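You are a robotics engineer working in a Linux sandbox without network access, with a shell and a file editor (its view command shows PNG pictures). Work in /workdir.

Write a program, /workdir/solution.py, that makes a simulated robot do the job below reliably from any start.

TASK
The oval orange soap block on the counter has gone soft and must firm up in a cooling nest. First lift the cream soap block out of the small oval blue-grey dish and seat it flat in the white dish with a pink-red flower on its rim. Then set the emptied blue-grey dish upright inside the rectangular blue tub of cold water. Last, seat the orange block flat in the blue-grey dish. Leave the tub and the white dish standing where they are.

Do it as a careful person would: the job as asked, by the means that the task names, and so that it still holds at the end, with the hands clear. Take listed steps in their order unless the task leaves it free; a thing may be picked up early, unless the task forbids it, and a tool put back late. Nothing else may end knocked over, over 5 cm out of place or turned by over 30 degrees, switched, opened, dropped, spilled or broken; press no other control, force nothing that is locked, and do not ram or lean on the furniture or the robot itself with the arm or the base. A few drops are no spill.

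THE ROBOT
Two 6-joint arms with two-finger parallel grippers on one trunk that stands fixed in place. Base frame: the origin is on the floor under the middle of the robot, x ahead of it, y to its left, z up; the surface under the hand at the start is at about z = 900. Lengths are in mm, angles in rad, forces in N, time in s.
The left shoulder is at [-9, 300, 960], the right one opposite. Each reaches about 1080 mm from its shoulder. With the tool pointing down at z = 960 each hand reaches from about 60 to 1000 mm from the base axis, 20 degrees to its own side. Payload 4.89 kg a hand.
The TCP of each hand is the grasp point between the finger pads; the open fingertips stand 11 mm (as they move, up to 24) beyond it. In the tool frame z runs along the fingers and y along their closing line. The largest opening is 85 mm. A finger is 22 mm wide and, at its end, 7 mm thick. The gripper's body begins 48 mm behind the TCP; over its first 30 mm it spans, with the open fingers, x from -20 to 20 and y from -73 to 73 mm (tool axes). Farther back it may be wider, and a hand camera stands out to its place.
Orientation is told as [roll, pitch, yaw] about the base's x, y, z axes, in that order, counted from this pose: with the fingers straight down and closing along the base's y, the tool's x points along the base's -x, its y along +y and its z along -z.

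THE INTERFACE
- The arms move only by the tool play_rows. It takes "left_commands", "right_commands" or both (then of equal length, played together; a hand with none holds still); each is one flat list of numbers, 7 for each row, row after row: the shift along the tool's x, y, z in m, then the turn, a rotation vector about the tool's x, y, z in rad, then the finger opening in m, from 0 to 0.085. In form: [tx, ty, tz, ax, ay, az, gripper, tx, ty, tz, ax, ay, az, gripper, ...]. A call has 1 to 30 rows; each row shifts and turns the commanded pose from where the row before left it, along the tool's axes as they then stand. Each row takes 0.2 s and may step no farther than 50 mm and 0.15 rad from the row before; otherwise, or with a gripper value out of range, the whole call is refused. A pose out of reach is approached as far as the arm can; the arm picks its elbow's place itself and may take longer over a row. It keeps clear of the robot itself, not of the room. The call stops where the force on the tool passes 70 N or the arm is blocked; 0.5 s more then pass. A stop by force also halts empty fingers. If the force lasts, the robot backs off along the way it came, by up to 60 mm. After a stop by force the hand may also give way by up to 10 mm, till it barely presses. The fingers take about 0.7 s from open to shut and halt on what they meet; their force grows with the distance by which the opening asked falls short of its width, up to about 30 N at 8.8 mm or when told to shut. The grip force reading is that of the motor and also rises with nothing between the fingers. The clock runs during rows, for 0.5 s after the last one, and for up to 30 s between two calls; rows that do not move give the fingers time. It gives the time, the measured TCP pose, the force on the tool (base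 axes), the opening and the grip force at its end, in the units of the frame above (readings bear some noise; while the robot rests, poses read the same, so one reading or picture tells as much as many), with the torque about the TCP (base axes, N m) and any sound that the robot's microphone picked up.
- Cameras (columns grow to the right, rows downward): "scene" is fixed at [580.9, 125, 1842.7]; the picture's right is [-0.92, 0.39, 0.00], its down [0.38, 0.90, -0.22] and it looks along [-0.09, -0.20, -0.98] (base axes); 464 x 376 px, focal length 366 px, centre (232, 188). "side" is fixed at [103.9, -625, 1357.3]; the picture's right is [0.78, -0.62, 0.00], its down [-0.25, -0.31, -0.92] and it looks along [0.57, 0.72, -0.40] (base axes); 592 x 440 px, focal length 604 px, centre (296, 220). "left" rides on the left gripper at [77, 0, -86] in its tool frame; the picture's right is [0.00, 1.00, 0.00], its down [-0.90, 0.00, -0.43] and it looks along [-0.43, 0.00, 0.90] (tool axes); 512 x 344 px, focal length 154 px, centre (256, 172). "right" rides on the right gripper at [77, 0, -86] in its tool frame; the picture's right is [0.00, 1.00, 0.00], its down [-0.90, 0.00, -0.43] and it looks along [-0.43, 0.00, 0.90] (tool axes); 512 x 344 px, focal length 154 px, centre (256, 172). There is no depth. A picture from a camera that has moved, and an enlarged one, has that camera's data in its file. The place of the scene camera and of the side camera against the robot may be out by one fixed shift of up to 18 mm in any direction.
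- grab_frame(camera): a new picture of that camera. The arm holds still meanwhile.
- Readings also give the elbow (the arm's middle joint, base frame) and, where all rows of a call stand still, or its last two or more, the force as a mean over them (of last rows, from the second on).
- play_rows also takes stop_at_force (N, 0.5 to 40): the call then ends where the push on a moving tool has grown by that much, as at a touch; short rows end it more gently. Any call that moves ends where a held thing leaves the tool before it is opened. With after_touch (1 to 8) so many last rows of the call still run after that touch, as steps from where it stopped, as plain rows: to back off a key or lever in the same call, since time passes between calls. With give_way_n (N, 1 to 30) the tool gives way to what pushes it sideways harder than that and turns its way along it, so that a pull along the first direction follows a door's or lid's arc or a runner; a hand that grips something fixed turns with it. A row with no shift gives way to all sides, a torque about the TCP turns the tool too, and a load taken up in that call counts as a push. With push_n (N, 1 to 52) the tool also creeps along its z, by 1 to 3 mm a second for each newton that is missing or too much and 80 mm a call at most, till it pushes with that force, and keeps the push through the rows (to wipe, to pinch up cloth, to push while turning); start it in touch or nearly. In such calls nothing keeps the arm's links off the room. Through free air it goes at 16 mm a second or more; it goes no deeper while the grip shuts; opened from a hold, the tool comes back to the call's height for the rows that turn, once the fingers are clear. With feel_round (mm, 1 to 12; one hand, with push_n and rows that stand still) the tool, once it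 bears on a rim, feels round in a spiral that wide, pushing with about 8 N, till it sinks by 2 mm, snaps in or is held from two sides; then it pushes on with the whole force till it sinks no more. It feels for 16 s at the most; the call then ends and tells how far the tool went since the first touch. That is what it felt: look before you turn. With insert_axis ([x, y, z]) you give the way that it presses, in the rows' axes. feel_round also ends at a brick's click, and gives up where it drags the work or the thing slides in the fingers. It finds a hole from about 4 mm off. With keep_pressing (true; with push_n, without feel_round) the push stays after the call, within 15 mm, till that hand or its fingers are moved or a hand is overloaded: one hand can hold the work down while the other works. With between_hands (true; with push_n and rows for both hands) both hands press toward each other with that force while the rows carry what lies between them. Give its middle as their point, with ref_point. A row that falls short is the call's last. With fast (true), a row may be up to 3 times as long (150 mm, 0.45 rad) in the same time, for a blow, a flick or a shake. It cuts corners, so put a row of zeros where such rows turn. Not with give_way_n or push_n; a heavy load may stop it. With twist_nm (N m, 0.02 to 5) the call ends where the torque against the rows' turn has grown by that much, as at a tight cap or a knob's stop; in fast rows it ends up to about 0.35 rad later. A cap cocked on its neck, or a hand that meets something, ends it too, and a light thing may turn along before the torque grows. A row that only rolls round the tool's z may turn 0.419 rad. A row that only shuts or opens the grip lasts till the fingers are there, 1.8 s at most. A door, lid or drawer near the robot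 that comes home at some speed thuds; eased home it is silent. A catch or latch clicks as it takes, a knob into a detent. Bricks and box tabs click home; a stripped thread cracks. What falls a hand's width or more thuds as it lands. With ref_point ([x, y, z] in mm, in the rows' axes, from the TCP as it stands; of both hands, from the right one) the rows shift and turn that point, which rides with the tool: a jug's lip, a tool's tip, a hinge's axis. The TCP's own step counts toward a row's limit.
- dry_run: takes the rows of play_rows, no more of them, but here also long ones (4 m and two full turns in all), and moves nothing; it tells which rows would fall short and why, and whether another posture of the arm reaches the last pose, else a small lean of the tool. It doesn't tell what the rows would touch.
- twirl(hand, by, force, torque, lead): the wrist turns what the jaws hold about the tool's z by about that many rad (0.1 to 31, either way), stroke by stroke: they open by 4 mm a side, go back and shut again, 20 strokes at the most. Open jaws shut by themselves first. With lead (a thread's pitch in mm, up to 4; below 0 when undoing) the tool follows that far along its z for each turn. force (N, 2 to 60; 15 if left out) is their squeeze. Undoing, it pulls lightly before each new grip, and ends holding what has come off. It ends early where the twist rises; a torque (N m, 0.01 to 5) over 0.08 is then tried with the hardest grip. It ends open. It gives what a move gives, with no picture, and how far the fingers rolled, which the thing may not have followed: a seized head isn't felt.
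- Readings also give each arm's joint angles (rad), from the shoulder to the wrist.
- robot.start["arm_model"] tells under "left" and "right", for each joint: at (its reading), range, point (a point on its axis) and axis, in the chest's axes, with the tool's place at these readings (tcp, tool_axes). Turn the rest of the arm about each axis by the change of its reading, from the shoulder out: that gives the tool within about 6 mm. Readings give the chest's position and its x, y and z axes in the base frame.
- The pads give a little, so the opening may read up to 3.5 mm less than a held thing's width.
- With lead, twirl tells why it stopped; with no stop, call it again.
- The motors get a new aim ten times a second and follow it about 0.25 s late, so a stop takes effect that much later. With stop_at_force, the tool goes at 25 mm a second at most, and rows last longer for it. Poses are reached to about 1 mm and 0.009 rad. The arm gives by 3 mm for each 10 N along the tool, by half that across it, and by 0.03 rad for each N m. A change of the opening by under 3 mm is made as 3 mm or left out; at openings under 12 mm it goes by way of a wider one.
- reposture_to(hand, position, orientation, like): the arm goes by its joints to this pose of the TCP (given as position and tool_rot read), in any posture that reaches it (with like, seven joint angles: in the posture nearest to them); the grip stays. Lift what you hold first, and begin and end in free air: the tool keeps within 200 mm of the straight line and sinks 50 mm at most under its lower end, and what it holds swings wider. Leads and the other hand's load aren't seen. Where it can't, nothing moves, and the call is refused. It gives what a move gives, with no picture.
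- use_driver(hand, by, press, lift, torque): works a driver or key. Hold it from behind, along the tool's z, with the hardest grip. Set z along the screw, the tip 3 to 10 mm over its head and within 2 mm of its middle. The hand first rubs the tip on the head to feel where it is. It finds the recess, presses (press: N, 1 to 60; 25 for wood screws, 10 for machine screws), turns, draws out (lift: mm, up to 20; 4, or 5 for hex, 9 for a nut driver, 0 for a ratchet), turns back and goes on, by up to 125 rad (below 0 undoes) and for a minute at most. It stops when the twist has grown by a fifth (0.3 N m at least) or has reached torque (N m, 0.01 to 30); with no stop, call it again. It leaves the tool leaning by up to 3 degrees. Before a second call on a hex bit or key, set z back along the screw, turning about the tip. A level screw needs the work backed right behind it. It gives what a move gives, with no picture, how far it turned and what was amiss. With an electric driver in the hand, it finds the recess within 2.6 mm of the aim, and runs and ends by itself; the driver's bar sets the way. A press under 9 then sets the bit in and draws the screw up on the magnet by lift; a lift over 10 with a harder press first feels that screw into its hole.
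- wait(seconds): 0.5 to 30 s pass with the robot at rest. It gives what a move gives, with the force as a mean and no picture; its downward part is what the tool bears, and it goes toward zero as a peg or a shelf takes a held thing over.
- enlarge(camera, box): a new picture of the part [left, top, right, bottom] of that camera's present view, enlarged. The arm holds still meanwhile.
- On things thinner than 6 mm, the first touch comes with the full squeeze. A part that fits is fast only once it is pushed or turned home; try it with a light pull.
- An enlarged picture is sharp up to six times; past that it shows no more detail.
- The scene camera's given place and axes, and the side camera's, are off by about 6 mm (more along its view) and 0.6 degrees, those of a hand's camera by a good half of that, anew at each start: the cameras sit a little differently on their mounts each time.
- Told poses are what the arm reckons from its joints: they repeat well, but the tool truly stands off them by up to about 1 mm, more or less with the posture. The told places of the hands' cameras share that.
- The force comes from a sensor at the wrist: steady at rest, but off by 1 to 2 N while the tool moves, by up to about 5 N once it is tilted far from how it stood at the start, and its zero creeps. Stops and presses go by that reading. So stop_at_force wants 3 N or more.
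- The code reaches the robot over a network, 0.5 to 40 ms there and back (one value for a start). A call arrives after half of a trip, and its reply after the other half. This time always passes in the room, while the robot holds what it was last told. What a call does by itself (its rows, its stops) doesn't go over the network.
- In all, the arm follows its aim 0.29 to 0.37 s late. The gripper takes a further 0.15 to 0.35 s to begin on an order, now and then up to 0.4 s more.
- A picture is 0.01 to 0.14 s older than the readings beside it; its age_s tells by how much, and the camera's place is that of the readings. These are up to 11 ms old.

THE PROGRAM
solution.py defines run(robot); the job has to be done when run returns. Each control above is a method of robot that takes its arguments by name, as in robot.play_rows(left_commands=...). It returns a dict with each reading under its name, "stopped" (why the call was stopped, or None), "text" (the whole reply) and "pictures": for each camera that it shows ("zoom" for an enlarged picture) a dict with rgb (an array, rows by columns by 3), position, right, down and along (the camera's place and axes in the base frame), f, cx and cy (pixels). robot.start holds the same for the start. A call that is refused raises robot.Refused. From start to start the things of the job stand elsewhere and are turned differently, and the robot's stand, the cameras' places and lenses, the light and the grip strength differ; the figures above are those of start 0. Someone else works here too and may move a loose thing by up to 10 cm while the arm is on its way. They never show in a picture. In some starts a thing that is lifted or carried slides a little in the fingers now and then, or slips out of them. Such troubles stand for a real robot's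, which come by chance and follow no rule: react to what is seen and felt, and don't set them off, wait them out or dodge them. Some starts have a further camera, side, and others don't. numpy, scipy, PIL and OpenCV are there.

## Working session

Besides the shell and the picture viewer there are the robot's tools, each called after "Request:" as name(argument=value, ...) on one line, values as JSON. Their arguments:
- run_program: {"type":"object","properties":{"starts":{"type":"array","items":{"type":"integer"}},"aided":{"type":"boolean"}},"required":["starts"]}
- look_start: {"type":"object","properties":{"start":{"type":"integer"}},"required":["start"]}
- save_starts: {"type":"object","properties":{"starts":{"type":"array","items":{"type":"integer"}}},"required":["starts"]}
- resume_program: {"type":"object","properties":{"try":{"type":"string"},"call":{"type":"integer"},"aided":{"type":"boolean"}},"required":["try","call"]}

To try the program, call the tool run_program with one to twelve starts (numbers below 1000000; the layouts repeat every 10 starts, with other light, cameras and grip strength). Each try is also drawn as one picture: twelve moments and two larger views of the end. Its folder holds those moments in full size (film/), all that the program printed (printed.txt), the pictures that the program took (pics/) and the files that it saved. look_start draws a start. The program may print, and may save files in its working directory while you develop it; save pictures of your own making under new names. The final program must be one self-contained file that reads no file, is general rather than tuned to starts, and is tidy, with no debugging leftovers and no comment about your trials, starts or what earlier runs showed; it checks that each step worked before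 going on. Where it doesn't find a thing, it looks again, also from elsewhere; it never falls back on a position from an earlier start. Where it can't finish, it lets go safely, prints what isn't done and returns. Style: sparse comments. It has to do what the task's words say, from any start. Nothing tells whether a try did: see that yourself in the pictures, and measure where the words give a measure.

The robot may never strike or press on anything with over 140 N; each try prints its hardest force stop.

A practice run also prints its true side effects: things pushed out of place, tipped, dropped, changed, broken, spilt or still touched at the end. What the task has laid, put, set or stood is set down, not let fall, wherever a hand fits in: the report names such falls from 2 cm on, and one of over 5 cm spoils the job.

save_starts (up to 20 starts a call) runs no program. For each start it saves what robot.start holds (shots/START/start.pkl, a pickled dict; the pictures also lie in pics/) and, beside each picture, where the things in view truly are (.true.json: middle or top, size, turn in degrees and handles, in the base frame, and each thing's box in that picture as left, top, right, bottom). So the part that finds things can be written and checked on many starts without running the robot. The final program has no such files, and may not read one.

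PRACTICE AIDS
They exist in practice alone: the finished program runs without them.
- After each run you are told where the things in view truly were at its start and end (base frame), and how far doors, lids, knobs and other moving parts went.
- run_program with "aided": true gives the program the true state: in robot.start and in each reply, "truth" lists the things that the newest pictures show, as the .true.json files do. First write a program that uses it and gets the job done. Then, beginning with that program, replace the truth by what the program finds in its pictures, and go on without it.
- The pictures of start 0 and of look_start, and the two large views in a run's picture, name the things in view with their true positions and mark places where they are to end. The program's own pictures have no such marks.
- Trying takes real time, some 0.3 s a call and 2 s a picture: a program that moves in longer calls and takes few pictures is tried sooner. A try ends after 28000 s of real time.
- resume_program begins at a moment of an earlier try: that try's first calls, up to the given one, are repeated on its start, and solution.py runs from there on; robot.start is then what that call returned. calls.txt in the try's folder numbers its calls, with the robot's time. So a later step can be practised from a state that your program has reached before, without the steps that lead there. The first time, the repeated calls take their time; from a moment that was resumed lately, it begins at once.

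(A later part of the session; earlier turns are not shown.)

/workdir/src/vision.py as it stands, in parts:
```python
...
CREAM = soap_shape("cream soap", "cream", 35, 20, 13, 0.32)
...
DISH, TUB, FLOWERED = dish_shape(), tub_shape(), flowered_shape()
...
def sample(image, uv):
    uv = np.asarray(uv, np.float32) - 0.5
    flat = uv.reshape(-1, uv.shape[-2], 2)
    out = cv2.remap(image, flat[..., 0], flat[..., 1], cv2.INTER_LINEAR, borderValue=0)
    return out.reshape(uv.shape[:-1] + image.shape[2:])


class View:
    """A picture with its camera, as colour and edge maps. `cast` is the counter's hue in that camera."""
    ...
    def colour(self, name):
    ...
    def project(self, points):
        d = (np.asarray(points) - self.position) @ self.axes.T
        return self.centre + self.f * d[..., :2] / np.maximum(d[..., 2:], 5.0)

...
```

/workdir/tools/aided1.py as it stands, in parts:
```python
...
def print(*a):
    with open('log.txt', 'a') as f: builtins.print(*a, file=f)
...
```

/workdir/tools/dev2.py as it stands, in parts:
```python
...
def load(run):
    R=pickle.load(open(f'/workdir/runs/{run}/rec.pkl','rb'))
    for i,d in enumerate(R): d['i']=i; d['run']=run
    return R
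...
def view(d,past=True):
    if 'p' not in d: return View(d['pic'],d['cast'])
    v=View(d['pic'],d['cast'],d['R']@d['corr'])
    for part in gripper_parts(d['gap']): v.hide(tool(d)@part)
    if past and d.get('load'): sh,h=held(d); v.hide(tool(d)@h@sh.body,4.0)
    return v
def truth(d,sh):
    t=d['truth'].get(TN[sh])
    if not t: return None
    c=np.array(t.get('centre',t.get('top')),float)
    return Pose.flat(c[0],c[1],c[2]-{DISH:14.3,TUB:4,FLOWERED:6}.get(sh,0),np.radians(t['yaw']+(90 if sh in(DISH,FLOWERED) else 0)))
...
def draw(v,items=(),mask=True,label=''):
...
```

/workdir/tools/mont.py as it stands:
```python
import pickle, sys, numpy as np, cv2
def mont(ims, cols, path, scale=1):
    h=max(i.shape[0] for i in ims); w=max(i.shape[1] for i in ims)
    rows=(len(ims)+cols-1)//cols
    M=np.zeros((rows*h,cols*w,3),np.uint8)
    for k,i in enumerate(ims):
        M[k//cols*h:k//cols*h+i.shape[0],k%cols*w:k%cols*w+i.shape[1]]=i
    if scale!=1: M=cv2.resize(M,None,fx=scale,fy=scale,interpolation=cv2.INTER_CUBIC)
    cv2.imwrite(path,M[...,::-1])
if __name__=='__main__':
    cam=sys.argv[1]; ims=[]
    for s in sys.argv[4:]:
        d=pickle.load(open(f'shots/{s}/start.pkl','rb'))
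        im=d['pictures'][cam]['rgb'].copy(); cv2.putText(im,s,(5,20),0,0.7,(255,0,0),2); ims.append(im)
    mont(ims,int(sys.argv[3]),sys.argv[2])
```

```bash
cd /workdir && cat src/shim.py && cat tools/dev2.py && cat tools/logsum.py
```

```text
# ======================= development shim (not part of the final program)
import pickle as _pk, time as _time, traceback as _tb
_N = {CREAM: 'milk soap bar', ORANGE: 'honey soap bar', DISH: 'soap dish', TUB: 'tablet tub', FLOWERED: 'flower dish'}
_S = dict(t=0.0, truth={}, rec=[], stack=[], job=None)
def _log(*a):
    with open('log.txt', 'a') as f: print('%6.1f' % _S['t'], ' ' * len(_S['stack']), *a, file=f)
def _f(x):
    if isinstance(x, Pose): return '[%.1f %.1f %.1f y%.1f t%.1f]' % (*x.p, np.degrees(x.yaw), np.degrees(x.tilt))
    if isinstance(x, Shape): return x.name.split()[0]
    if isinstance(x, Sighting): return '%s s%.2f e%.2f c%.2f v%.2f' % (_f(x.pose), x.score, x.edge, x.colour, x.seen)
    if isinstance(x, Grasp): return 'G%d' % [g.index(x) for g in GRASPS.values() if x in g][0]
    if isinstance(x, (tuple, list)): return '(' + ' '.join(_f(y) for y in x) + ')'
    if isinstance(x, np.ndarray): return str(x.round(1))
    if isinstance(x, Camera): return x.name
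    if isinstance(x, View): return 'V'
    if isinstance(x, float): return '%.1f' % x
    return str(x)
def _true(sh):
    t = _S['truth'].get(_N[sh])
    if not t: return None
    c = np.array(t.get('centre', t.get('top')), float)
    return c, t['yaw'] + (90 if sh in (DISH, FLOWERED) else 0), t.get('tilt', 0), t['at']
def _err(sh, pose):
    t = _true(sh)
    if t is None or pose is None: return ''
    c = pose @ (UP * {DISH: 14.3, TUB: 4, FLOWERED: 6}.get(sh, 0))
    return 'ERR %s y%.1f tt%d%s' % ((c - t[0]).round(1), np.degrees(wrap(pose.yaw - np.radians(t[1]), sh.period)), t[2], '' if t[3] == len(_S['rec']) else ' (old)')
class _Robot:
    def __init__(s, r): s.r, s.start, s.Refused = r, r.start, r.Refused
    def __getattr__(s, name):
        def call(**kw):
            r = getattr(s.r, name)(**kw)
            _S['t'] = r.get('time_s', _S['t'])
            if r.get('stopped'): _log('STOP', r['stopped'][:40], _S['job'].hand.name, r[_S['job'].hand.name + '_position'], r[_S['job'].hand.name + '_force'])
            if 'heard' in r.get('text', '') or 'sound' in r.get('text', ''): _log('SOUND', [l for l in r['text'].split('\n') if 'heard' in l or 'sound' in l])
            if name in ('grab_frame', 'enlarge'):
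                for t in r.get('truth', []): _S['truth'][t['name']] = dict(t, at=len(_S['rec']) + 1)
                job = _S['job']; cam = kw['camera']
                d = dict(tag='/'.join(_S['stack']), cam=cam, pic=r['pictures']['zoom' if name == 'enlarge' else cam], zoom=name == 'enlarge', t=_S['t'], truth={k: dict(v) for k, v in _S['truth'].items()},
                         known={k.name: (v.p, v.R) for k, v in job.known.items()}, cast=job.scene.cast)
                for h in job.hands:
                    if h.name == cam: d.update(side=cam, p=h.pose.p, R=h.pose.R, gap=h.gap, corr=h.correction.copy(), cast=h.cast, load=h.load and (h.load[0].name, h.load[1].p, h.load[1].R))
                _S['rec'].append(d)
            return r
        return call
def _wrap(cls, name, after):
    fn = getattr(cls, name)
    def w(self, *a, **k):
        _S['stack'].append(name + ''.join(':' + _f(x) for x in a if isinstance(x, Shape)))
        try: r = fn(self, *a, **k)
        finally: _S['stack'].pop()
        extra = after(self, a, r)
        if extra is not None: _log('#%d' % (len(_S['rec']) - 1), name, _f([x for x in a if isinstance(x, (Shape, Camera, Grasp))]), '->', _f(r), extra)
        return r
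    setattr(cls, name, w)
_wrap(Job, 'match', lambda s, a, r: _err(a[0], r.pose))
_wrap(Job, 'locate', lambda s, a, r: _err(a[0], r) if r.tilt > 1e-3 else None)
_wrap(Job, 'still_there', lambda s, a, r: ' known ' + _err(a[0], s.known[a[0]]))
_wrap(Job, 'calibrate', lambda s, a, r: _f(s.hand.correction) + str(s.hand.calibrated))
_wrap(Job, 'check_load', lambda s, a, r: 'gap %.1f ' % s.hand.gap + _f(s.hand.pose @ s.hand.load[1]) + _err(s.hand.load[0], s.hand.pose @ s.hand.load[1]))
_C = []
_wrap(Job, 'crowding', lambda s, a, r: _C.append(int(round(r))))
def _pl(s, a, r):
    out = str(_C); _C.clear(); return out
_wrap(Job, 'plan', _pl)
for _n in ('pick', 'lower', 'place', 'verify', 'find', 'transfer', 'put_back'):
    _wrap(Job, _n, lambda s, a, r: 'gap %.1f ' % s.hand.gap + _f(s.hand.pose.p) + _f(tool_angles(s.hand.pose)))
_wrap(Job, 'spot', lambda s, a, r: None if r else '')
_init = Job.__init__
def _i(self, robot): _S['job'] = self; _init(self, robot)
Job.__init__ = _i
_run = run
def run(robot):
    try: _run(_Robot(robot))
    except Exception: _log(_tb.format_exc()); raise
    finally:
        _log('END cpu %.0f' % _time.process_time()); _pk.dump(_S['rec'], open('rec.pkl', 'wb'))
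import sys,types,pickle,glob,time,numpy as np,cv2
sys.path.insert(0,'/workdir/tools')
from mont import mont
M=types.ModuleType('sol'); sys.modules['sol']=M
exec(open('/workdir/src/vision.py').read()+open('/workdir/src/job.py').read(),M.__dict__)
from sol import *
SHN={s.name:s for s in (CREAM,ORANGE,DISH,TUB,FLOWERED)}
TN={CREAM: 'milk soap bar', ORANGE: 'honey soap bar', DISH: 'soap dish', TUB: 'tablet tub', FLOWERED: 'flower dish'}
def load(run):
    R=pickle.load(open(f'/workdir/runs/{run}/rec.pkl','rb'))
    for i,d in enumerate(R): d['i']=i; d['run']=run
    return R
def tool(d): return Pose(d['p'],d['R'])
def known(d): return {SHN[k]:Pose(*v) for k,v in d['known'].items()}
def held(d): return d.get('load') and (SHN[d['load'][0]],Pose(*d['load'][1:]))
def view(d,past=True):
    if 'p' not in d: return View(d['pic'],d['cast'])
    v=View(d['pic'],d['cast'],d['R']@d['corr'])
    for part in gripper_parts(d['gap']): v.hide(tool(d)@part)
    if past and d.get('load'): sh,h=held(d); v.hide(tool(d)@h@sh.body,4.0)
    return v
def truth(d,sh):
    t=d['truth'].get(TN[sh])
    if not t: return None
    c=np.array(t.get('centre',t.get('top')),float)
    return Pose.flat(c[0],c[1],c[2]-{DISH:14.3,TUB:4,FLOWERED:6}.get(sh,0),np.radians(t['yaw']+(90 if sh in(DISH,FLOWERED) else 0)))
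def fresh(d,sh): return d['truth'].get(TN[sh],{}).get('at')==d['i']+1
def err(d,sh,pose):
    t=d['truth'][TN[sh]]; c=pose@(UP*{DISH:14.3,TUB:4,FLOWERED:6}.get(sh,0))
    return np.r_[c-t.get('centre',t.get('top')),np.degrees(wrap(pose.yaw-truth(d,sh).yaw,sh.period)),np.degrees(pose.tilt)-t.get('tilt',0)]
def draw(v,items=(),mask=True,label=''):
    im=np.clip(v.rgb*min(2.5,210/np.percentile(v.rgb,95)),0,255).astype(np.uint8).copy()
    if mask:
        cs,_=cv2.findContours((v.visible<0.5).astype(np.uint8),cv2.RETR_LIST,cv2.CHAIN_APPROX_NONE); cv2.drawContours(im,cs,-1,(0,255,255),1)
    for sh,pose,col in items:
        for u in v.project(v.contour(sh,pose)[0]): cv2.circle(im,(int(u[0]),int(u[1])),0,col,-1)
    cv2.putText(im,label,(4,16),0,.55,(255,255,0),2)
    return im
import sys,re,glob,numpy as np
for pat in sys.argv[1:]:
  for f in sorted(glob.glob(f'/workdir/runs/{pat}*/log.txt')):
    print('==',f.split('/')[-2]); mins={}
    for l in open(f):
        l=l.rstrip(); m=re.search(r'ERR \[([^\]]*)\] y(\S+) tt(\d+)( \(old\))?',l); show=False
        if m:
            e=np.array(m[1].split(),float); t=float(l[:6])
            if t>25 and not m[4] and (np.abs(e).max()>3.2 or abs(float(m[2]))>4): show=True
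            if int(m[3])>8: show=True
        m=re.search(r'match \((\S+)\).* t(\S+)\] s(\S+)',l)
        if m:
            if float(l[:6])>8: mins[m[1]]=min(mins.get(m[1],9),float(m[3]))
            if float(m[2])>0: show=True
        if re.search(r'-> (False|None)',l) and not re.search('transfer|calibrate',l): show=True
        if re.search(r'plan|held|SOUND|find|Trace|Error|END|locate|put_back|\]False',l): show=True
        if show: print(re.sub(r' +',' ',l)[:190])
    print('  min scores',mins)
```

```bash
cd /workdir && cat tools/mont.py && cat > tools/v1.py <<'EOF'
from dev2 import *
ims=[]
for run,idx in (('008_start21',(53,)),('008_start22',(66,))):
    R=load(run)
    for d in R[idx[0]-2:idx[0]+6]: print(run,d['i'],d['tag'],d['cam'],d['zoom'])
    for i in idx:
        d=R[i]; v=view(d)
        ims.append(draw(v,label=f'{run} {i}'))
        for c in ('leaf','flower','cream'):
            ims.append(np.dstack([(v.colour(c)*255).astype(np.uint8)]*3))
mont(ims,'/workdir/out/a.png',4)
EOF
cd tools && python v1.py
```

```text
import pickle, sys, numpy as np, cv2
def mont(ims, cols, path, scale=1):
    h=max(i.shape[0] for i in ims); w=max(i.shape[1] for i in ims)
    rows=(len(ims)+cols-1)//cols
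    M=np.zeros((rows*h,cols*w,3),np.uint8)
    for k,i in enumerate(ims):
        M[k//cols*h:k//cols*h+i.shape[0],k%cols*w:k%cols*w+i.shape[1]]=i
    if scale!=1: M=cv2.resize(M,None,fx=scale,fy=scale,interpolation=cv2.INTER_CUBIC)
    cv2.imwrite(path,M[...,::-1])
if __name__=='__main__':
    cam=sys.argv[1]; ims=[]
    for s in sys.argv[4:]:
        d=pickle.load(open(f'shots/{s}/start.pkl','rb'))
        im=d['pictures'][cam]['rgb'].copy(); cv2.putText(im,s,(5,20),0,0.7,(255,0,0),2); ims.append(im)
    mont(ims,int(sys.argv[3]),sys.argv[2])
008_start21 51 transfer:cream:flowered/verify:cream:flowered/locate:flowered/find:flowered/spot:flowered left True
008_start21 52 transfer:cream:flowered/verify:cream:flowered/locate:flowered/find:flowered left True
008_start21 53 transfer:cream:flowered/verify:cream:flowered/locate:flowered/find:flowered/spot:flowered left True
008_start21 54 transfer:cream:flowered/verify:cream:flowered/locate:flowered/find:flowered/spot:flowered left True
008_start21 55 transfer:cream:flowered/verify:cream:flowered/locate:flowered/find:flowered scene False
008_start21 56 transfer:cream:flowered/verify:cream:flowered/locate:flowered/find:flowered/spot:flowered scene True
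008_start21 57 transfer:cream:flowered/verify:cream:flowered/locate:flowered left True
008_start21 58 transfer:cream:flowered/verify:cream:flowered/locate:flowered/find:flowered left False
008_start22 64 transfer:cream:flowered/verify:cream:flowered/locate:cream/find:cream/spot:cream left True
008_start22 65 transfer:cream:flowered/verify:cream:flowered/locate:cream/find:cream left True
008_start22 66 transfer:cream:flowered/verify:cream:flowered/locate:cream/find:cream/spot:cream left True
008_start22 67 transfer:cream:flowered/verify:cream:flowered/locate:cream/find:cream/spot:cream left True
008_start22 68 transfer:cream:flowered/verify:cream:flowered/locate:cream/find:cream scene False
008_start22 69 transfer:cream:flowered/verify:cream:flowered/locate:cream/find:cream/spot:cream scene True
008_start22 70 transfer:cream:flowered/verify:cream:flowered/locate:cream left True
008_start22 71 transfer:cream:flowered/verify:cream:flowered/locate:cream/find:cream left FalseTraceback (most recent call last):
  File "/workdir/tools/v1.py", line 11, in <module>
    mont(ims,'/workdir/out/a.png',4)
    ~~~~^^^^^^^^^^^^^^^^^^^^^^^^^^^^
  File "/workdir/tools/mont.py", line 4, in mont
    rows=(len(ims)+cols-1)//cols
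          ~~~~~~~~^~~~~
TypeError: unsupported operand type(s) for +: 'int' and 'str'
```

```bash
cd /workdir && cat > tools/v1.py <<'EOF'
from dev2 import *
ims=[]
for run,idx in (('008_start21',(57,)),('008_start22',(70,))):
    R=load(run)
    for i in idx:
        d=R[i]; v=view(d)
        ims.append(draw(v,label=f'{run} {i}'))
        for c in ('leaf','flower','cream'):
            ims.append(np.dstack([(v.colour(c)*255).astype(np.uint8)]*3))
        print(run,d['cast'])
        for sh in (FLOWERED,CREAM):
            P=truth(d,sh)
            for n,pts in sh.patches+[('sur',sh.surround)]:
                uv=v.project(P@pts); h=sample(v.hue,uv); l=sample(v.light,uv)
                print(sh.name,n,np.percentile(h,[20,50,80],axis=0).T.round(3).tolist(),np.percentile(l,[20,50,80]).round(2), np.median(sample(v.rgb,uv),0))
mont(ims,4,'/workdir/out/a.png')
EOF
cd tools && python v1.py
```

```text
008_start21 [-0.01354423 -0.04332907]
flowered dish leaf [[-0.362, -0.15, -0.035], [-0.358, -0.131, 0.006]] [-1.11 -0.85 -0.03] [62.53125  76.64844  61.898438]
flowered dish flower [[0.168, 0.198, 0.269], [0.051, 0.056, 0.061]] [-0.05  0.09  0.15] [215.38867 177.25781 179.71875]
flowered dish sur [[-0.003, 0.002, 0.016], [-0.076, -0.003, 0.002]] [-0.38 -0.08 -0.03] [159.2622  161.08105 153.29004]
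cream soap cream [[0.016, 0.018, 0.021], [-0.116, -0.09, -0.078]] [-0.38 -0.03  0.01] [175.56299 174.71094 152.42041]
cream soap sur [[-0.008, -0.004, 0.003], [0.001, 0.015, 0.023]] [-0.78 -0.21  0.11] [138.4375  140.45312 134.53906]
008_start22 [ 0.04867901 -0.05015889]
flowered dish leaf [[-0.323, -0.247, -0.004], [-0.386, -0.269, 0.043]] [-1.1  -0.89  0.02] [ 88.50781 126.00781  77.46484]
flowered dish flower [[-0.0, 0.491, 0.736], [0.046, 0.146, 0.175]] [-0.45 -0.29  0.02] [253.59375 146.56299 165.3291 ]
flowered dish sur [[-0.004, -0.003, 0.053], [-0.026, 0.012, 0.043]] [-0.06  0.01  0.02] [253.94482 253.46875 245.50049]
cream soap cream [[-0.005, -0.003, 0.078], [-0.129, 0.04, 0.044]] [-0.11  0.01  0.02] [253.875   253.34863 251.05469]
cream soap sur [[-0.005, -0.001, 0.038], [0.007, 0.036, 0.044]] [-0.07 -0.    0.02] [252.59375 250.37695 248.90625]
```

View /workdir/out/a.png

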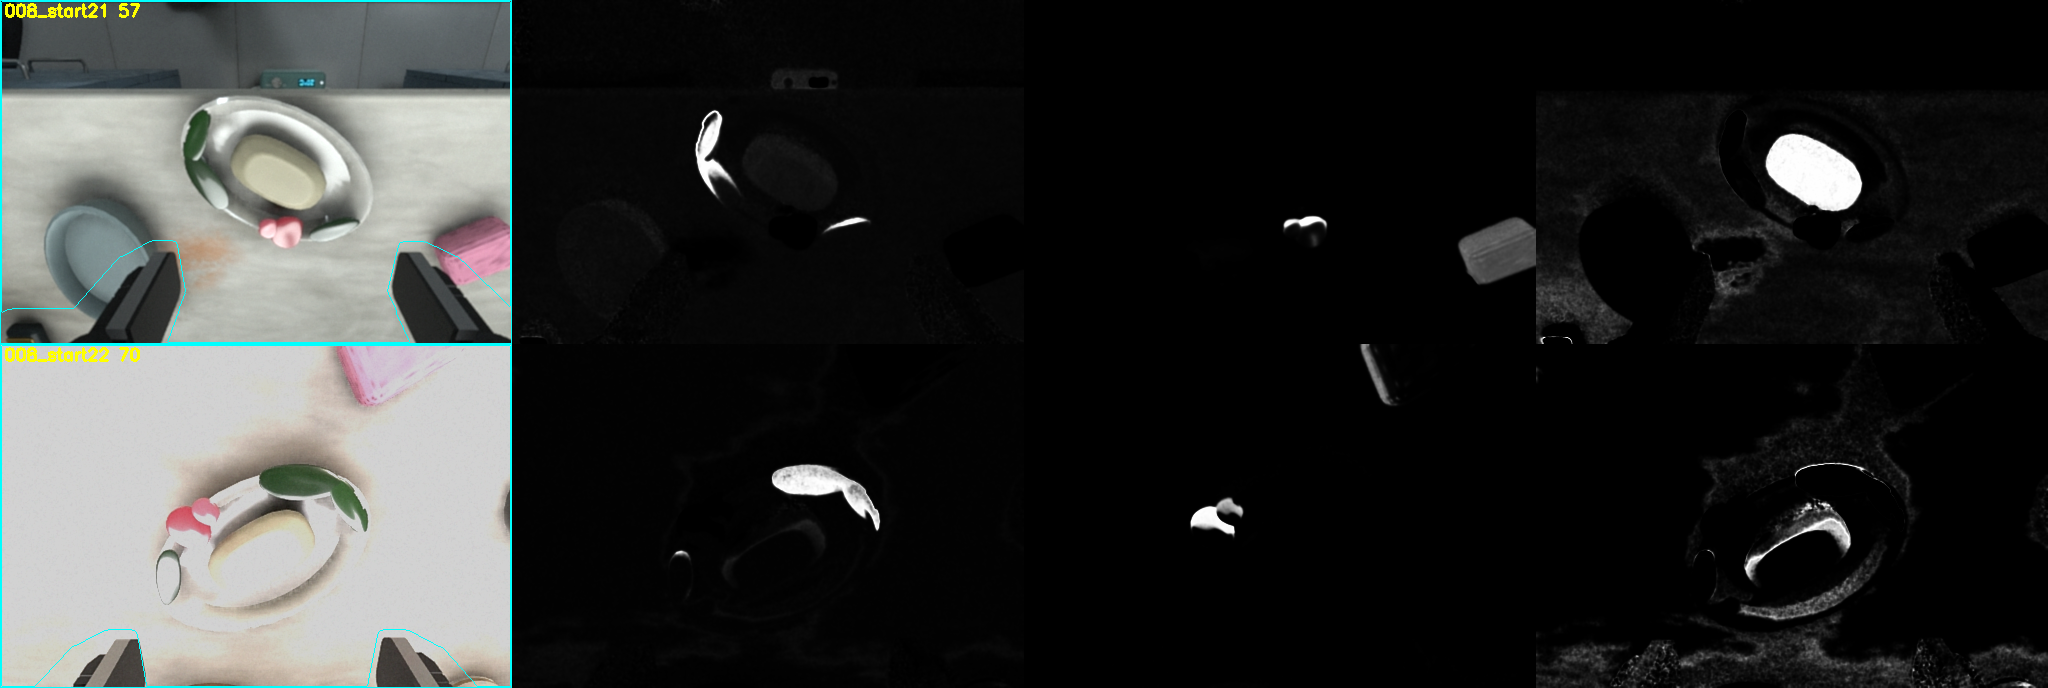

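```bash
cd /workdir && cat > tools/v2.py <<'EOF'
from dev2 import *
R=load('008_start22')
ims=[]
for d in R[:70]:
    rgb=np.asarray(d['pic']['rgb'])
    print(d['i'],d['cam'],d['zoom'],d['tag'][-40:],'med',np.median(rgb),'clip %.2f'%(rgb.max(2)>=250).mean(), d.get('p',np.zeros(3)).round())
for i in (1,3,4,8,20,24,28,32,36,40,44,69):
    d=R[i]; im=np.asarray(d['pic']['rgb']).astype(np.uint8).copy(); cv2.putText(im,f"{i} {d['cam']}",(4,16),0,.6,(255,0,0),2); ims.append(im)
mont(ims,4,'/workdir/out/a.png',0.8)
EOF
cd tools && python v2.py | head -50
```

```text
0 left False  med 155.0 clip 0.22 [ 500.  230. 1190.]
1 left False  med 152.0 clip 0.21 [ 500.  230. 1190.]
2 right False  med 136.0 clip 0.01 [ 500. -230. 1190.]
3 right False  med 137.0 clip 0.01 [ 500. -230. 1190.]
4 scene False  med 116.0 clip 0.04 [0. 0. 0.]
5 right True spot:blue med 170.0 clip 0.00 [ 500. -230. 1190.]
6 left True spot:flowered med 136.0 clip 0.05 [ 500.  230. 1190.]
7 left True spot:flowered med 156.0 clip 0.17 [ 500.  230. 1190.]
8 left True spot:flowered med 155.0 clip 0.17 [ 500.  230. 1190.]
9 left True spot:flowered med 233.0 clip 0.50 [ 500.  230. 1190.]
10 left True spot:blue-grey med 244.0 clip 0.58 [ 500.  230. 1190.]
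11 left True spot:cream med 242.0 clip 0.56 [ 500.  230. 1190.]
12 left True spot:cream med 255.0 clip 0.90 [ 500.  230. 1190.]
13 left True spot:cream med 108.0 clip 0.00 [ 500.  230. 1190.]
14 right True spot:cream med 230.0 clip 0.19 [ 500. -230. 1190.]
15 right True spot:orange med 198.0 clip 0.00 [ 500. -230. 1190.]
16 left True wered/calibrate:flowered/locate:flowered med 252.0 clip 0.70 [ 581.  296. 1030.]
17 left True ansfer:cream:flowered/calibrate:flowered med 246.0 clip 0.59 [ 581.  299. 1030.]
18 left True ansfer:cream:flowered/calibrate:flowered med 250.0 clip 0.62 [ 552.  299. 1030.]
19 left True ansfer:cream:flowered/calibrate:flowered med 252.0 clip 0.68 [ 552.  298. 1030.]
20 left True transfer:cream:flowered/locate:flowered med 251.0 clip 0.66 [ 581.  298. 1030.]
21 left False transfer:cream:flowered med 229.0 clip 0.48 [ 581.  298. 1030.]
22 left True transfer:cream:flowered/locate:blue-grey med 251.0 clip 0.64 [ 481.   70. 1030.]
23 left True transfer:cream:flowered/locate:cream med 251.0 clip 0.64 [ 481.   70. 1030.]
24 left False transfer:cream:flowered med 173.0 clip 0.32 [ 481.   70. 1030.]
25 left True am:flowered/pick:cream/still_there:cream med 252.0 clip 0.62 [481.  69. 988.]
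26 left True am:flowered/pick:cream/still_there:cream med 209.0 clip 0.41 [481.  69. 944.]
27 left True cream:flowered/place:flowered/check_load med 236.0 clip 0.50 [ 480.   69. 1013.]
28 left True place:flowered/lower:flowered/check_load med 196.0 clip 0.29 [ 578.  302. 1020.]
29 left True ered/lower:flowered/still_there:flowered med 246.0 clip 0.59 [ 578.  302. 1020.]
30 left True place:flowered/lower:flowered/check_load med 195.0 clip 0.24 [580. 300. 970.]
31 left True ered/lower:flowered/still_there:flowered med 233.0 clip 0.51 [580. 300. 970.]
32 left True ed/verify:cream:flowered/locate:flowered med 253.0 clip 0.75 [ 582.  299. 1030.]
33 left True wered/verify:cream:flowered/locate:cream med 252.0 clip 0.70 [ 582.  299. 1030.]
34 left False y:cream:flowered/locate:cream/find:cream med 227.0 clip 0.47 [ 582.  299. 1030.]
35 left True wered/locate:cream/find:cream/spot:cream med 248.0 clip 0.62 [ 582.  299. 1030.]
36 left True wered/locate:cream/find:cream/spot:cream med 253.0 clip 0.82 [ 582.  299. 1030.]
37 left True y:cream:flowered/locate:cream/find:cream med 249.0 clip 0.56 [ 582.  299. 1030.]
38 left True wered/locate:cream/find:cream/spot:cream med 246.0 clip 0.60 [ 582.  299. 1030.]
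39 left True wered/locate:cream/find:cream/spot:cream med 253.0 clip 0.81 [ 582.  299. 1030.]
40 scene False y:cream:flowered/locate:cream/find:cream med 128.0 clip 0.06 [0. 0. 0.]
41 scene True wered/locate:cream/find:cream/spot:cream med 196.0 clip 0.06 [0. 0. 0.]
42 left True wered/verify:cream:flowered/locate:cream med 251.0 clip 0.69 [ 582.  299. 1030.]
43 left False y:cream:flowered/locate:cream/find:cream med 234.0 clip 0.49 [ 582.  299. 1030.]
44 left True wered/locate:cream/find:cream/spot:cream med 250.0 clip 0.64 [ 582.  299. 1030.]
45 left True wered/locate:cream/find:cream/spot:cream med 253.0 clip 0.82 [ 582.  299. 1030.]
46 left True y:cream:flowered/locate:cream/find:cream med 251.0 clip 0.60 [ 582.  299. 1030.]
47 left True wered/locate:cream/find:cream/spot:cream med 250.0 clip 0.63 [ 582.  299. 1030.]
48 left True wered/locate:cream/find:cream/spot:cream med 253.0 clip 0.77 [ 582.  299. 1030.]
49 left True wered/locate:cream/find:cream/spot:cream med 254.0 clip 0.85 [ 582.  299. 1030.]
```

View /workdir/out/a.png

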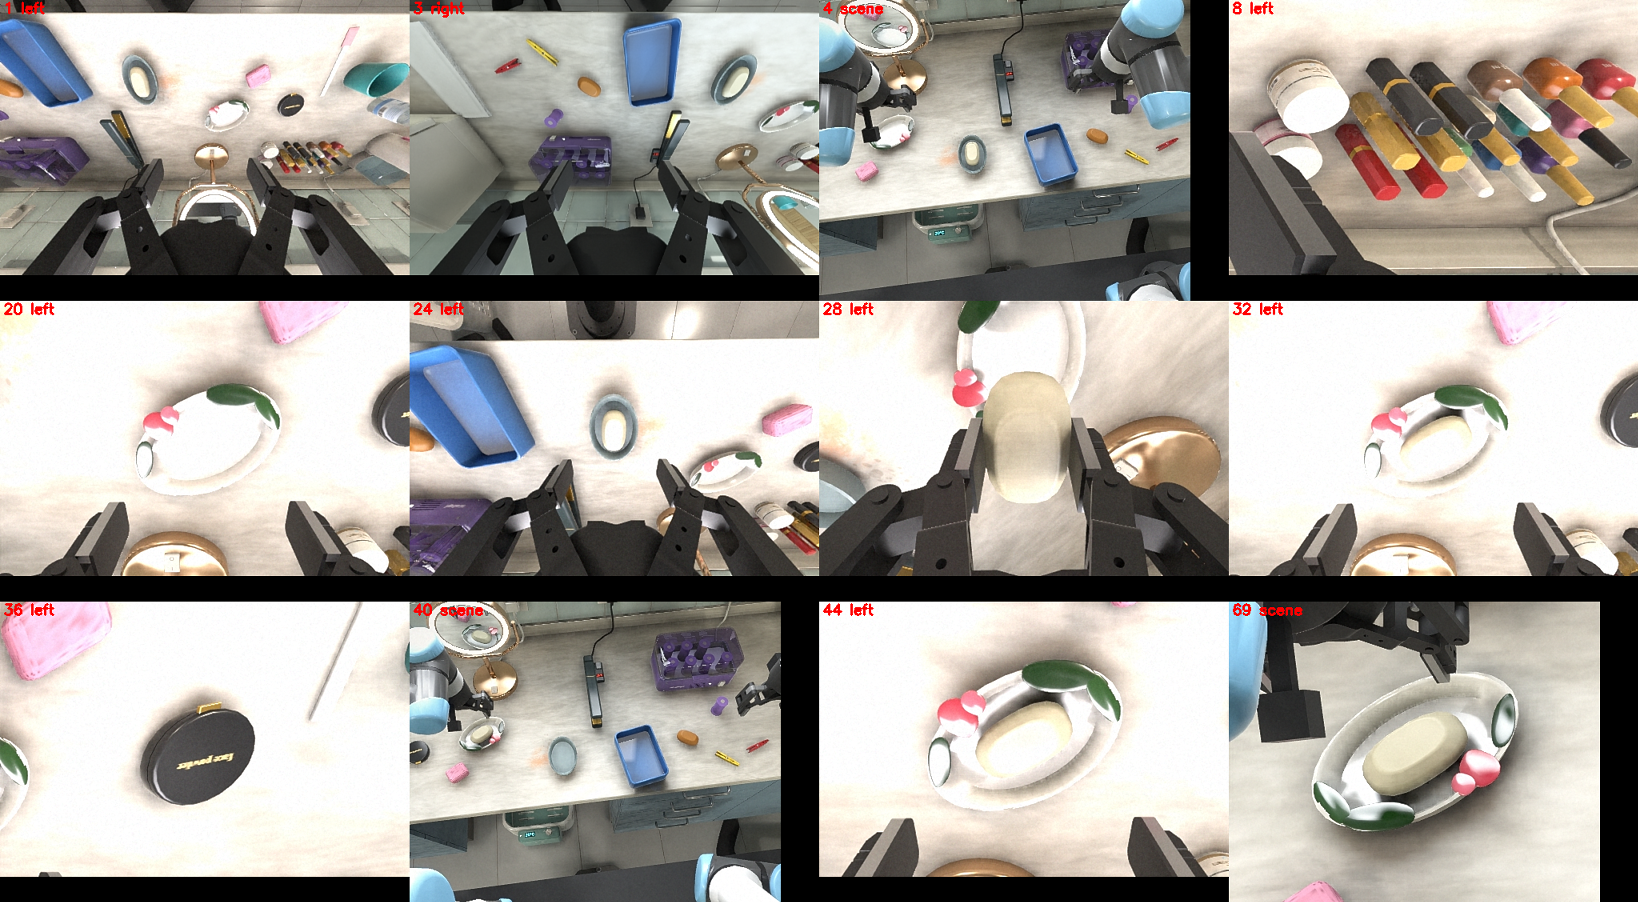

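Request:
save_starts(starts=[100,101,102,103,104,105,106,107,108,109,110,111,112,113,114,115,116,117,118,119])

```text
shots/100: start.pkl, pics/000_scene.true.json, pics/000_right.true.json, pics/000_left.true.json, pics/000_side.true.json
shots/101: start.pkl, pics/000_scene.true.json, pics/000_right.true.json, pics/000_left.true.json, pics/000_side.true.json
shots/102: start.pkl, pics/000_scene.true.json, pics/000_right.true.json, pics/000_left.true.json, pics/000_side.true.json
shots/103: start.pkl, pics/000_scene.true.json, pics/000_right.true.json, pics/000_left.true.json, pics/000_side.true.json
shots/104: start.pkl, pics/000_scene.true.json, pics/000_right.true.json, pics/000_left.true.json, pics/000_side.true.json
shots/105: start.pkl, pics/000_scene.true.json, pics/000_right.true.json, pics/000_left.true.json, pics/000_side.true.json
shots/106: start.pkl, pics/000_scene.true.json, pics/000_right.true.json, pics/000_left.true.json, pics/000_side.true.json
shots/107: start.pkl, pics/000_scene.true.json, pics/000_right.true.json, pics/000_left.true.json, pics/000_side.true.json
shots/108: start.pkl, pics/000_scene.true.json, pics/000_right.true.json, pics/000_left.true.json, pics/000_side.true.json
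shots/109: start.pkl, pics/000_scene.true.json, pics/000_right.true.json, pics/000_left.true.json, pics/000_side.true.json
shots/110: start.pkl, pics/000_scene.true.json, pics/000_right.true.json, pics/000_left.true.json, pics/000_side.true.json
shots/111: start.pkl, pics/000_scene.true.json, pics/000_right.true.json, pics/000_left.true.json, pics/000_side.true.json
shots/112: start.pkl, pics/000_scene.true.json, pics/000_right.true.json, pics/000_left.true.json, pics/000_side.true.json
shots/113: start.pkl, pics/000_scene.true.json, pics/000_right.true.json, pics/000_left.true.json, pics/000_side.true.json
shots/114: start.pkl, pics/000_scene.true.json, pics/000_right.true.json, pics/000_left.true.json, pics/000_side.true.json
shots/115: start.pkl, pics/000_scene.true.json, pics/000_right.true.json, pics/000_left.true.json, pics/000_side.true.json
shots/116: start.pkl, pics/000_scene.true.json, pics/000_right.true.json, pics/000_left.true.json, pics/000_side.true.json
shots/117: start.pkl, pics/000_scene.true.json, pics/000_right.true.json, pics/000_left.true.json, pics/000_side.true.json
shots/118: start.pkl, pics/000_scene.true.json, pics/000_right.true.json, pics/000_left.true.json, pics/000_side.true.json
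shots/119: start.pkl, pics/000_scene.true.json, pics/000_right.true.json, pics/000_left.true.json, pics/000_side.true.json
```

Request:
save_starts(starts=[120,121,122,123,124,125,126,127,128,129,130,131,132,133,134,135,136,137,138,139])

```text
shots/120: start.pkl, pics/000_scene.true.json, pics/000_right.true.json, pics/000_left.true.json, pics/000_side.true.json
shots/121: start.pkl, pics/000_scene.true.json, pics/000_right.true.json, pics/000_left.true.json, pics/000_side.true.json
shots/122: start.pkl, pics/000_scene.true.json, pics/000_right.true.json, pics/000_left.true.json, pics/000_side.true.json
shots/123: start.pkl, pics/000_scene.true.json, pics/000_right.true.json, pics/000_left.true.json, pics/000_side.true.json
shots/124: start.pkl, pics/000_scene.true.json, pics/000_right.true.json, pics/000_left.true.json, pics/000_side.true.json
shots/125: start.pkl, pics/000_scene.true.json, pics/000_right.true.json, pics/000_left.true.json, pics/000_side.true.json
shots/126: start.pkl, pics/000_scene.true.json, pics/000_right.true.json, pics/000_left.true.json, pics/000_side.true.json
shots/127: start.pkl, pics/000_scene.true.json, pics/000_right.true.json, pics/000_left.true.json, pics/000_side.true.json
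shots/128: start.pkl, pics/000_scene.true.json, pics/000_right.true.json, pics/000_left.true.json, pics/000_side.true.json
shots/129: start.pkl, pics/000_scene.true.json, pics/000_right.true.json, pics/000_left.true.json, pics/000_side.true.json
shots/130: start.pkl, pics/000_scene.true.json, pics/000_right.true.json, pics/000_left.true.json, pics/000_side.true.json
shots/131: start.pkl, pics/000_scene.true.json, pics/000_right.true.json, pics/000_left.true.json, pics/000_side.true.json
shots/132: start.pkl, pics/000_scene.true.json, pics/000_right.true.json, pics/000_left.true.json, pics/000_side.true.json
shots/133: start.pkl, pics/000_scene.true.json, pics/000_right.true.json, pics/000_left.true.json, pics/000_side.true.json
shots/134: start.pkl, pics/000_scene.true.json, pics/000_right.true.json, pics/000_left.true.json, pics/000_side.true.json
shots/135: start.pkl, pics/000_scene.true.json, pics/000_right.true.json, pics/000_left.true.json, pics/000_side.true.json
shots/136: start.pkl, pics/000_scene.true.json, pics/000_right.true.json, pics/000_left.true.json, pics/000_side.true.json
shots/137: start.pkl, pics/000_scene.true.json, pics/000_right.true.json, pics/000_left.true.json, pics/000_side.true.json
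shots/138: start.pkl, pics/000_scene.true.json, pics/000_right.true.json, pics/000_left.true.json, pics/000_side.true.json
shots/139: start.pkl, pics/000_scene.true.json, pics/000_right.true.json, pics/000_left.true.json, pics/000_side.true.json
```

Request:
save_starts(starts=[140,141,142,143,144,145,146,147,148,149,150,151,152,153,154,155,156,157,158,159])

```text
shots/140: start.pkl, pics/000_scene.true.json, pics/000_right.true.json, pics/000_left.true.json, pics/000_side.true.json
shots/141: start.pkl, pics/000_scene.true.json, pics/000_right.true.json, pics/000_left.true.json, pics/000_side.true.json
shots/142: start.pkl, pics/000_scene.true.json, pics/000_right.true.json, pics/000_left.true.json, pics/000_side.true.json
shots/143: start.pkl, pics/000_scene.true.json, pics/000_right.true.json, pics/000_left.true.json, pics/000_side.true.json
shots/144: start.pkl, pics/000_scene.true.json, pics/000_right.true.json, pics/000_left.true.json, pics/000_side.true.json
shots/145: start.pkl, pics/000_scene.true.json, pics/000_right.true.json, pics/000_left.true.json, pics/000_side.true.json
shots/146: start.pkl, pics/000_scene.true.json, pics/000_right.true.json, pics/000_left.true.json, pics/000_side.true.json
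shots/147: start.pkl, pics/000_scene.true.json, pics/000_right.true.json, pics/000_left.true.json, pics/000_side.true.json
shots/148: start.pkl, pics/000_scene.true.json, pics/000_right.true.json, pics/000_left.true.json, pics/000_side.true.json
shots/149: start.pkl, pics/000_scene.true.json, pics/000_right.true.json, pics/000_left.true.json, pics/000_side.true.json
shots/150: start.pkl, pics/000_scene.true.json, pics/000_right.true.json, pics/000_left.true.json, pics/000_side.true.json
shots/151: start.pkl, pics/000_scene.true.json, pics/000_right.true.json, pics/000_left.true.json, pics/000_side.true.json
shots/152: start.pkl, pics/000_scene.true.json, pics/000_right.true.json, pics/000_left.true.json, pics/000_side.true.json
shots/153: start.pkl, pics/000_scene.true.json, pics/000_right.true.json, pics/000_left.true.json, pics/000_side.true.json
shots/154: start.pkl, pics/000_scene.true.json, pics/000_right.true.json, pics/000_left.true.json, pics/000_side.true.json
shots/155: start.pkl, pics/000_scene.true.json, pics/000_right.true.json, pics/000_left.true.json, pics/000_side.true.json
shots/156: start.pkl, pics/000_scene.true.json, pics/000_right.true.json, pics/000_left.true.json, pics/000_side.true.json
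shots/157: start.pkl, pics/000_scene.true.json, pics/000_right.true.json, pics/000_left.true.json, pics/000_side.true.json
shots/158: start.pkl, pics/000_scene.true.json, pics/000_right.true.json, pics/000_left.true.json, pics/000_side.true.json
shots/159: start.pkl, pics/000_scene.true.json, pics/000_right.true.json, pics/000_left.true.json, pics/000_side.true.json
```

```bash
cd /workdir && ls runs shots | tr '\n' ' ' && cat tools/old.py
```

```text
runs: 002_start0 003_start0 004_start0 005_start0 005_start1 005_start2 005_start3 006_start4 006_start5 006_start6 006_start7 006_start8 006_start9 007_start0 007_start8 008_start21 008_start22 008_start23 008_start24 008_start25 008_start26  shots: 0 1 10 100 101 102 103 104 105 106 107 108 109 11 110 111 112 113 114 115 116 117 118 119 12 120 121 122 123 124 125 126 127 128 129 13 130 131 132 133 134 135 136 137 138 139 14 140 141 142 143 144 145 146 147 148 149 15 150 151 152 153 154 155 156 157 158 159 16 17 18 19 2 3 4 5 6 7 8 9 # old aided records in the new record format
from dev2 import *
def load_old():
    CAL=pickle.load(open('/workdir/out/cal.pkl','rb')); out=[]
    for f in sorted(glob.glob('/workdir/runs/00[56]_start*/rec.pkl')):
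        run=f.split('/')[-2]; cast={}
        for i,d in enumerate(pickle.load(open(f,'rb'))):
            k=d.get('side','scene')
            if k not in cast and d['tag'] in('survey','scene'): cast[k]=View(d['pic']).cast
            d.update(run=run,i=i,cast=cast[k])
            if k!='scene': d['corr']=-CAL[run,k][:3]
            for t in d['truth'].values(): t['at']=i+1 if t['at']==d['t'] else -1
            out.append(d)
    return out
OS=dict(cream=CREAM,orange=ORANGE,dish=DISH,tub=TUB,white=FLOWERED)
```

```bash
cd /workdir && cat > tools/v3.py <<'EOF'
from dev2 import *
import os
rows=[]
for s in sorted(map(int,os.listdir('/workdir/shots'))):
    d=pickle.load(open(f'/workdir/shots/{s}/start.pkl','rb'))
    r=[s]
    for c in ('left','right','scene'):
        v=View(d['pictures'][c])
        xs,ys=np.meshgrid(np.arange(470,680,6),np.arange(-450,450,6))
        uv=v.project(np.c_[xs.ravel(),ys.ravel(),np.full(xs.size,900.)]); uv=uv[sample(v.visible,uv)>.99]
        px=sample(v.rgb,uv); m=px.max(1)
        r+= [np.percentile(m,75),(m>=248).mean(),*v.cast]
    rows.append(r)
rows=np.array(rows); np.set_printoptions(suppress=True,linewidth=200,precision=2)
for name,k in (('left',1),('right',5),('scene',9)):
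    print(name,'p75 pct',np.percentile(rows[:,k],[0,5,25,50,75,90,100]))
    o=np.argsort(-rows[:,k+1])[:10]; print('  clip',[(int(rows[i,0]),round(float(rows[i,k+1]),2)) for i in o])
    o=np.argsort(rows[:,k])[:5]; print('  dark',[(int(rows[i,0]),int(rows[i,k])) for i in o])
    print('  cast',rows[:,k+2:k+4].min(0),rows[:,k+2:k+4].max(0))
EOF
cd tools && python v3.py
```

```text
left p75 pct [128.52 146.87 170.37 190.03 206.33 225.83 254.9 ]
  clip [(123, 0.49), (13, 0.43), (150, 0.35), (157, 0.24), (152, 0.2), (3, 0.15), (137, 0.12), (126, 0.07), (140, 0.06), (15, 0.02)]
  dark [(100, 128), (124, 132), (19, 139), (2, 141), (105, 147)]
  cast [-0.03 -0.14] [0.13 0.04]
right p75 pct [131.11 142.26 161.86 185.39 202.87 217.46 254.59]
  clip [(150, 0.4), (123, 0.36), (143, 0.16), (152, 0.12), (159, 0.09), (146, 0.05), (17, 0.03), (126, 0.03), (3, 0.02), (138, 0.02)]
  dark [(125, 131), (12, 131), (155, 139), (18, 142), (6, 142)]
  cast [-0.02 -0.18] [0.23 0.  ]
scene p75 pct [131.25 148.14 167.47 190.14 204.1  217.19 242.92]
  clip [(150, 0.21), (114, 0.18), (1, 0.15), (7, 0.08), (0, 0.07), (112, 0.06), (157, 0.05), (3, 0.05), (142, 0.04), (151, 0.04)]
  dark [(8, 131), (12, 138), (2, 139), (14, 145), (107, 148)]
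  cast [-0.02 -0.14] [ 0.11 -0.01]
```

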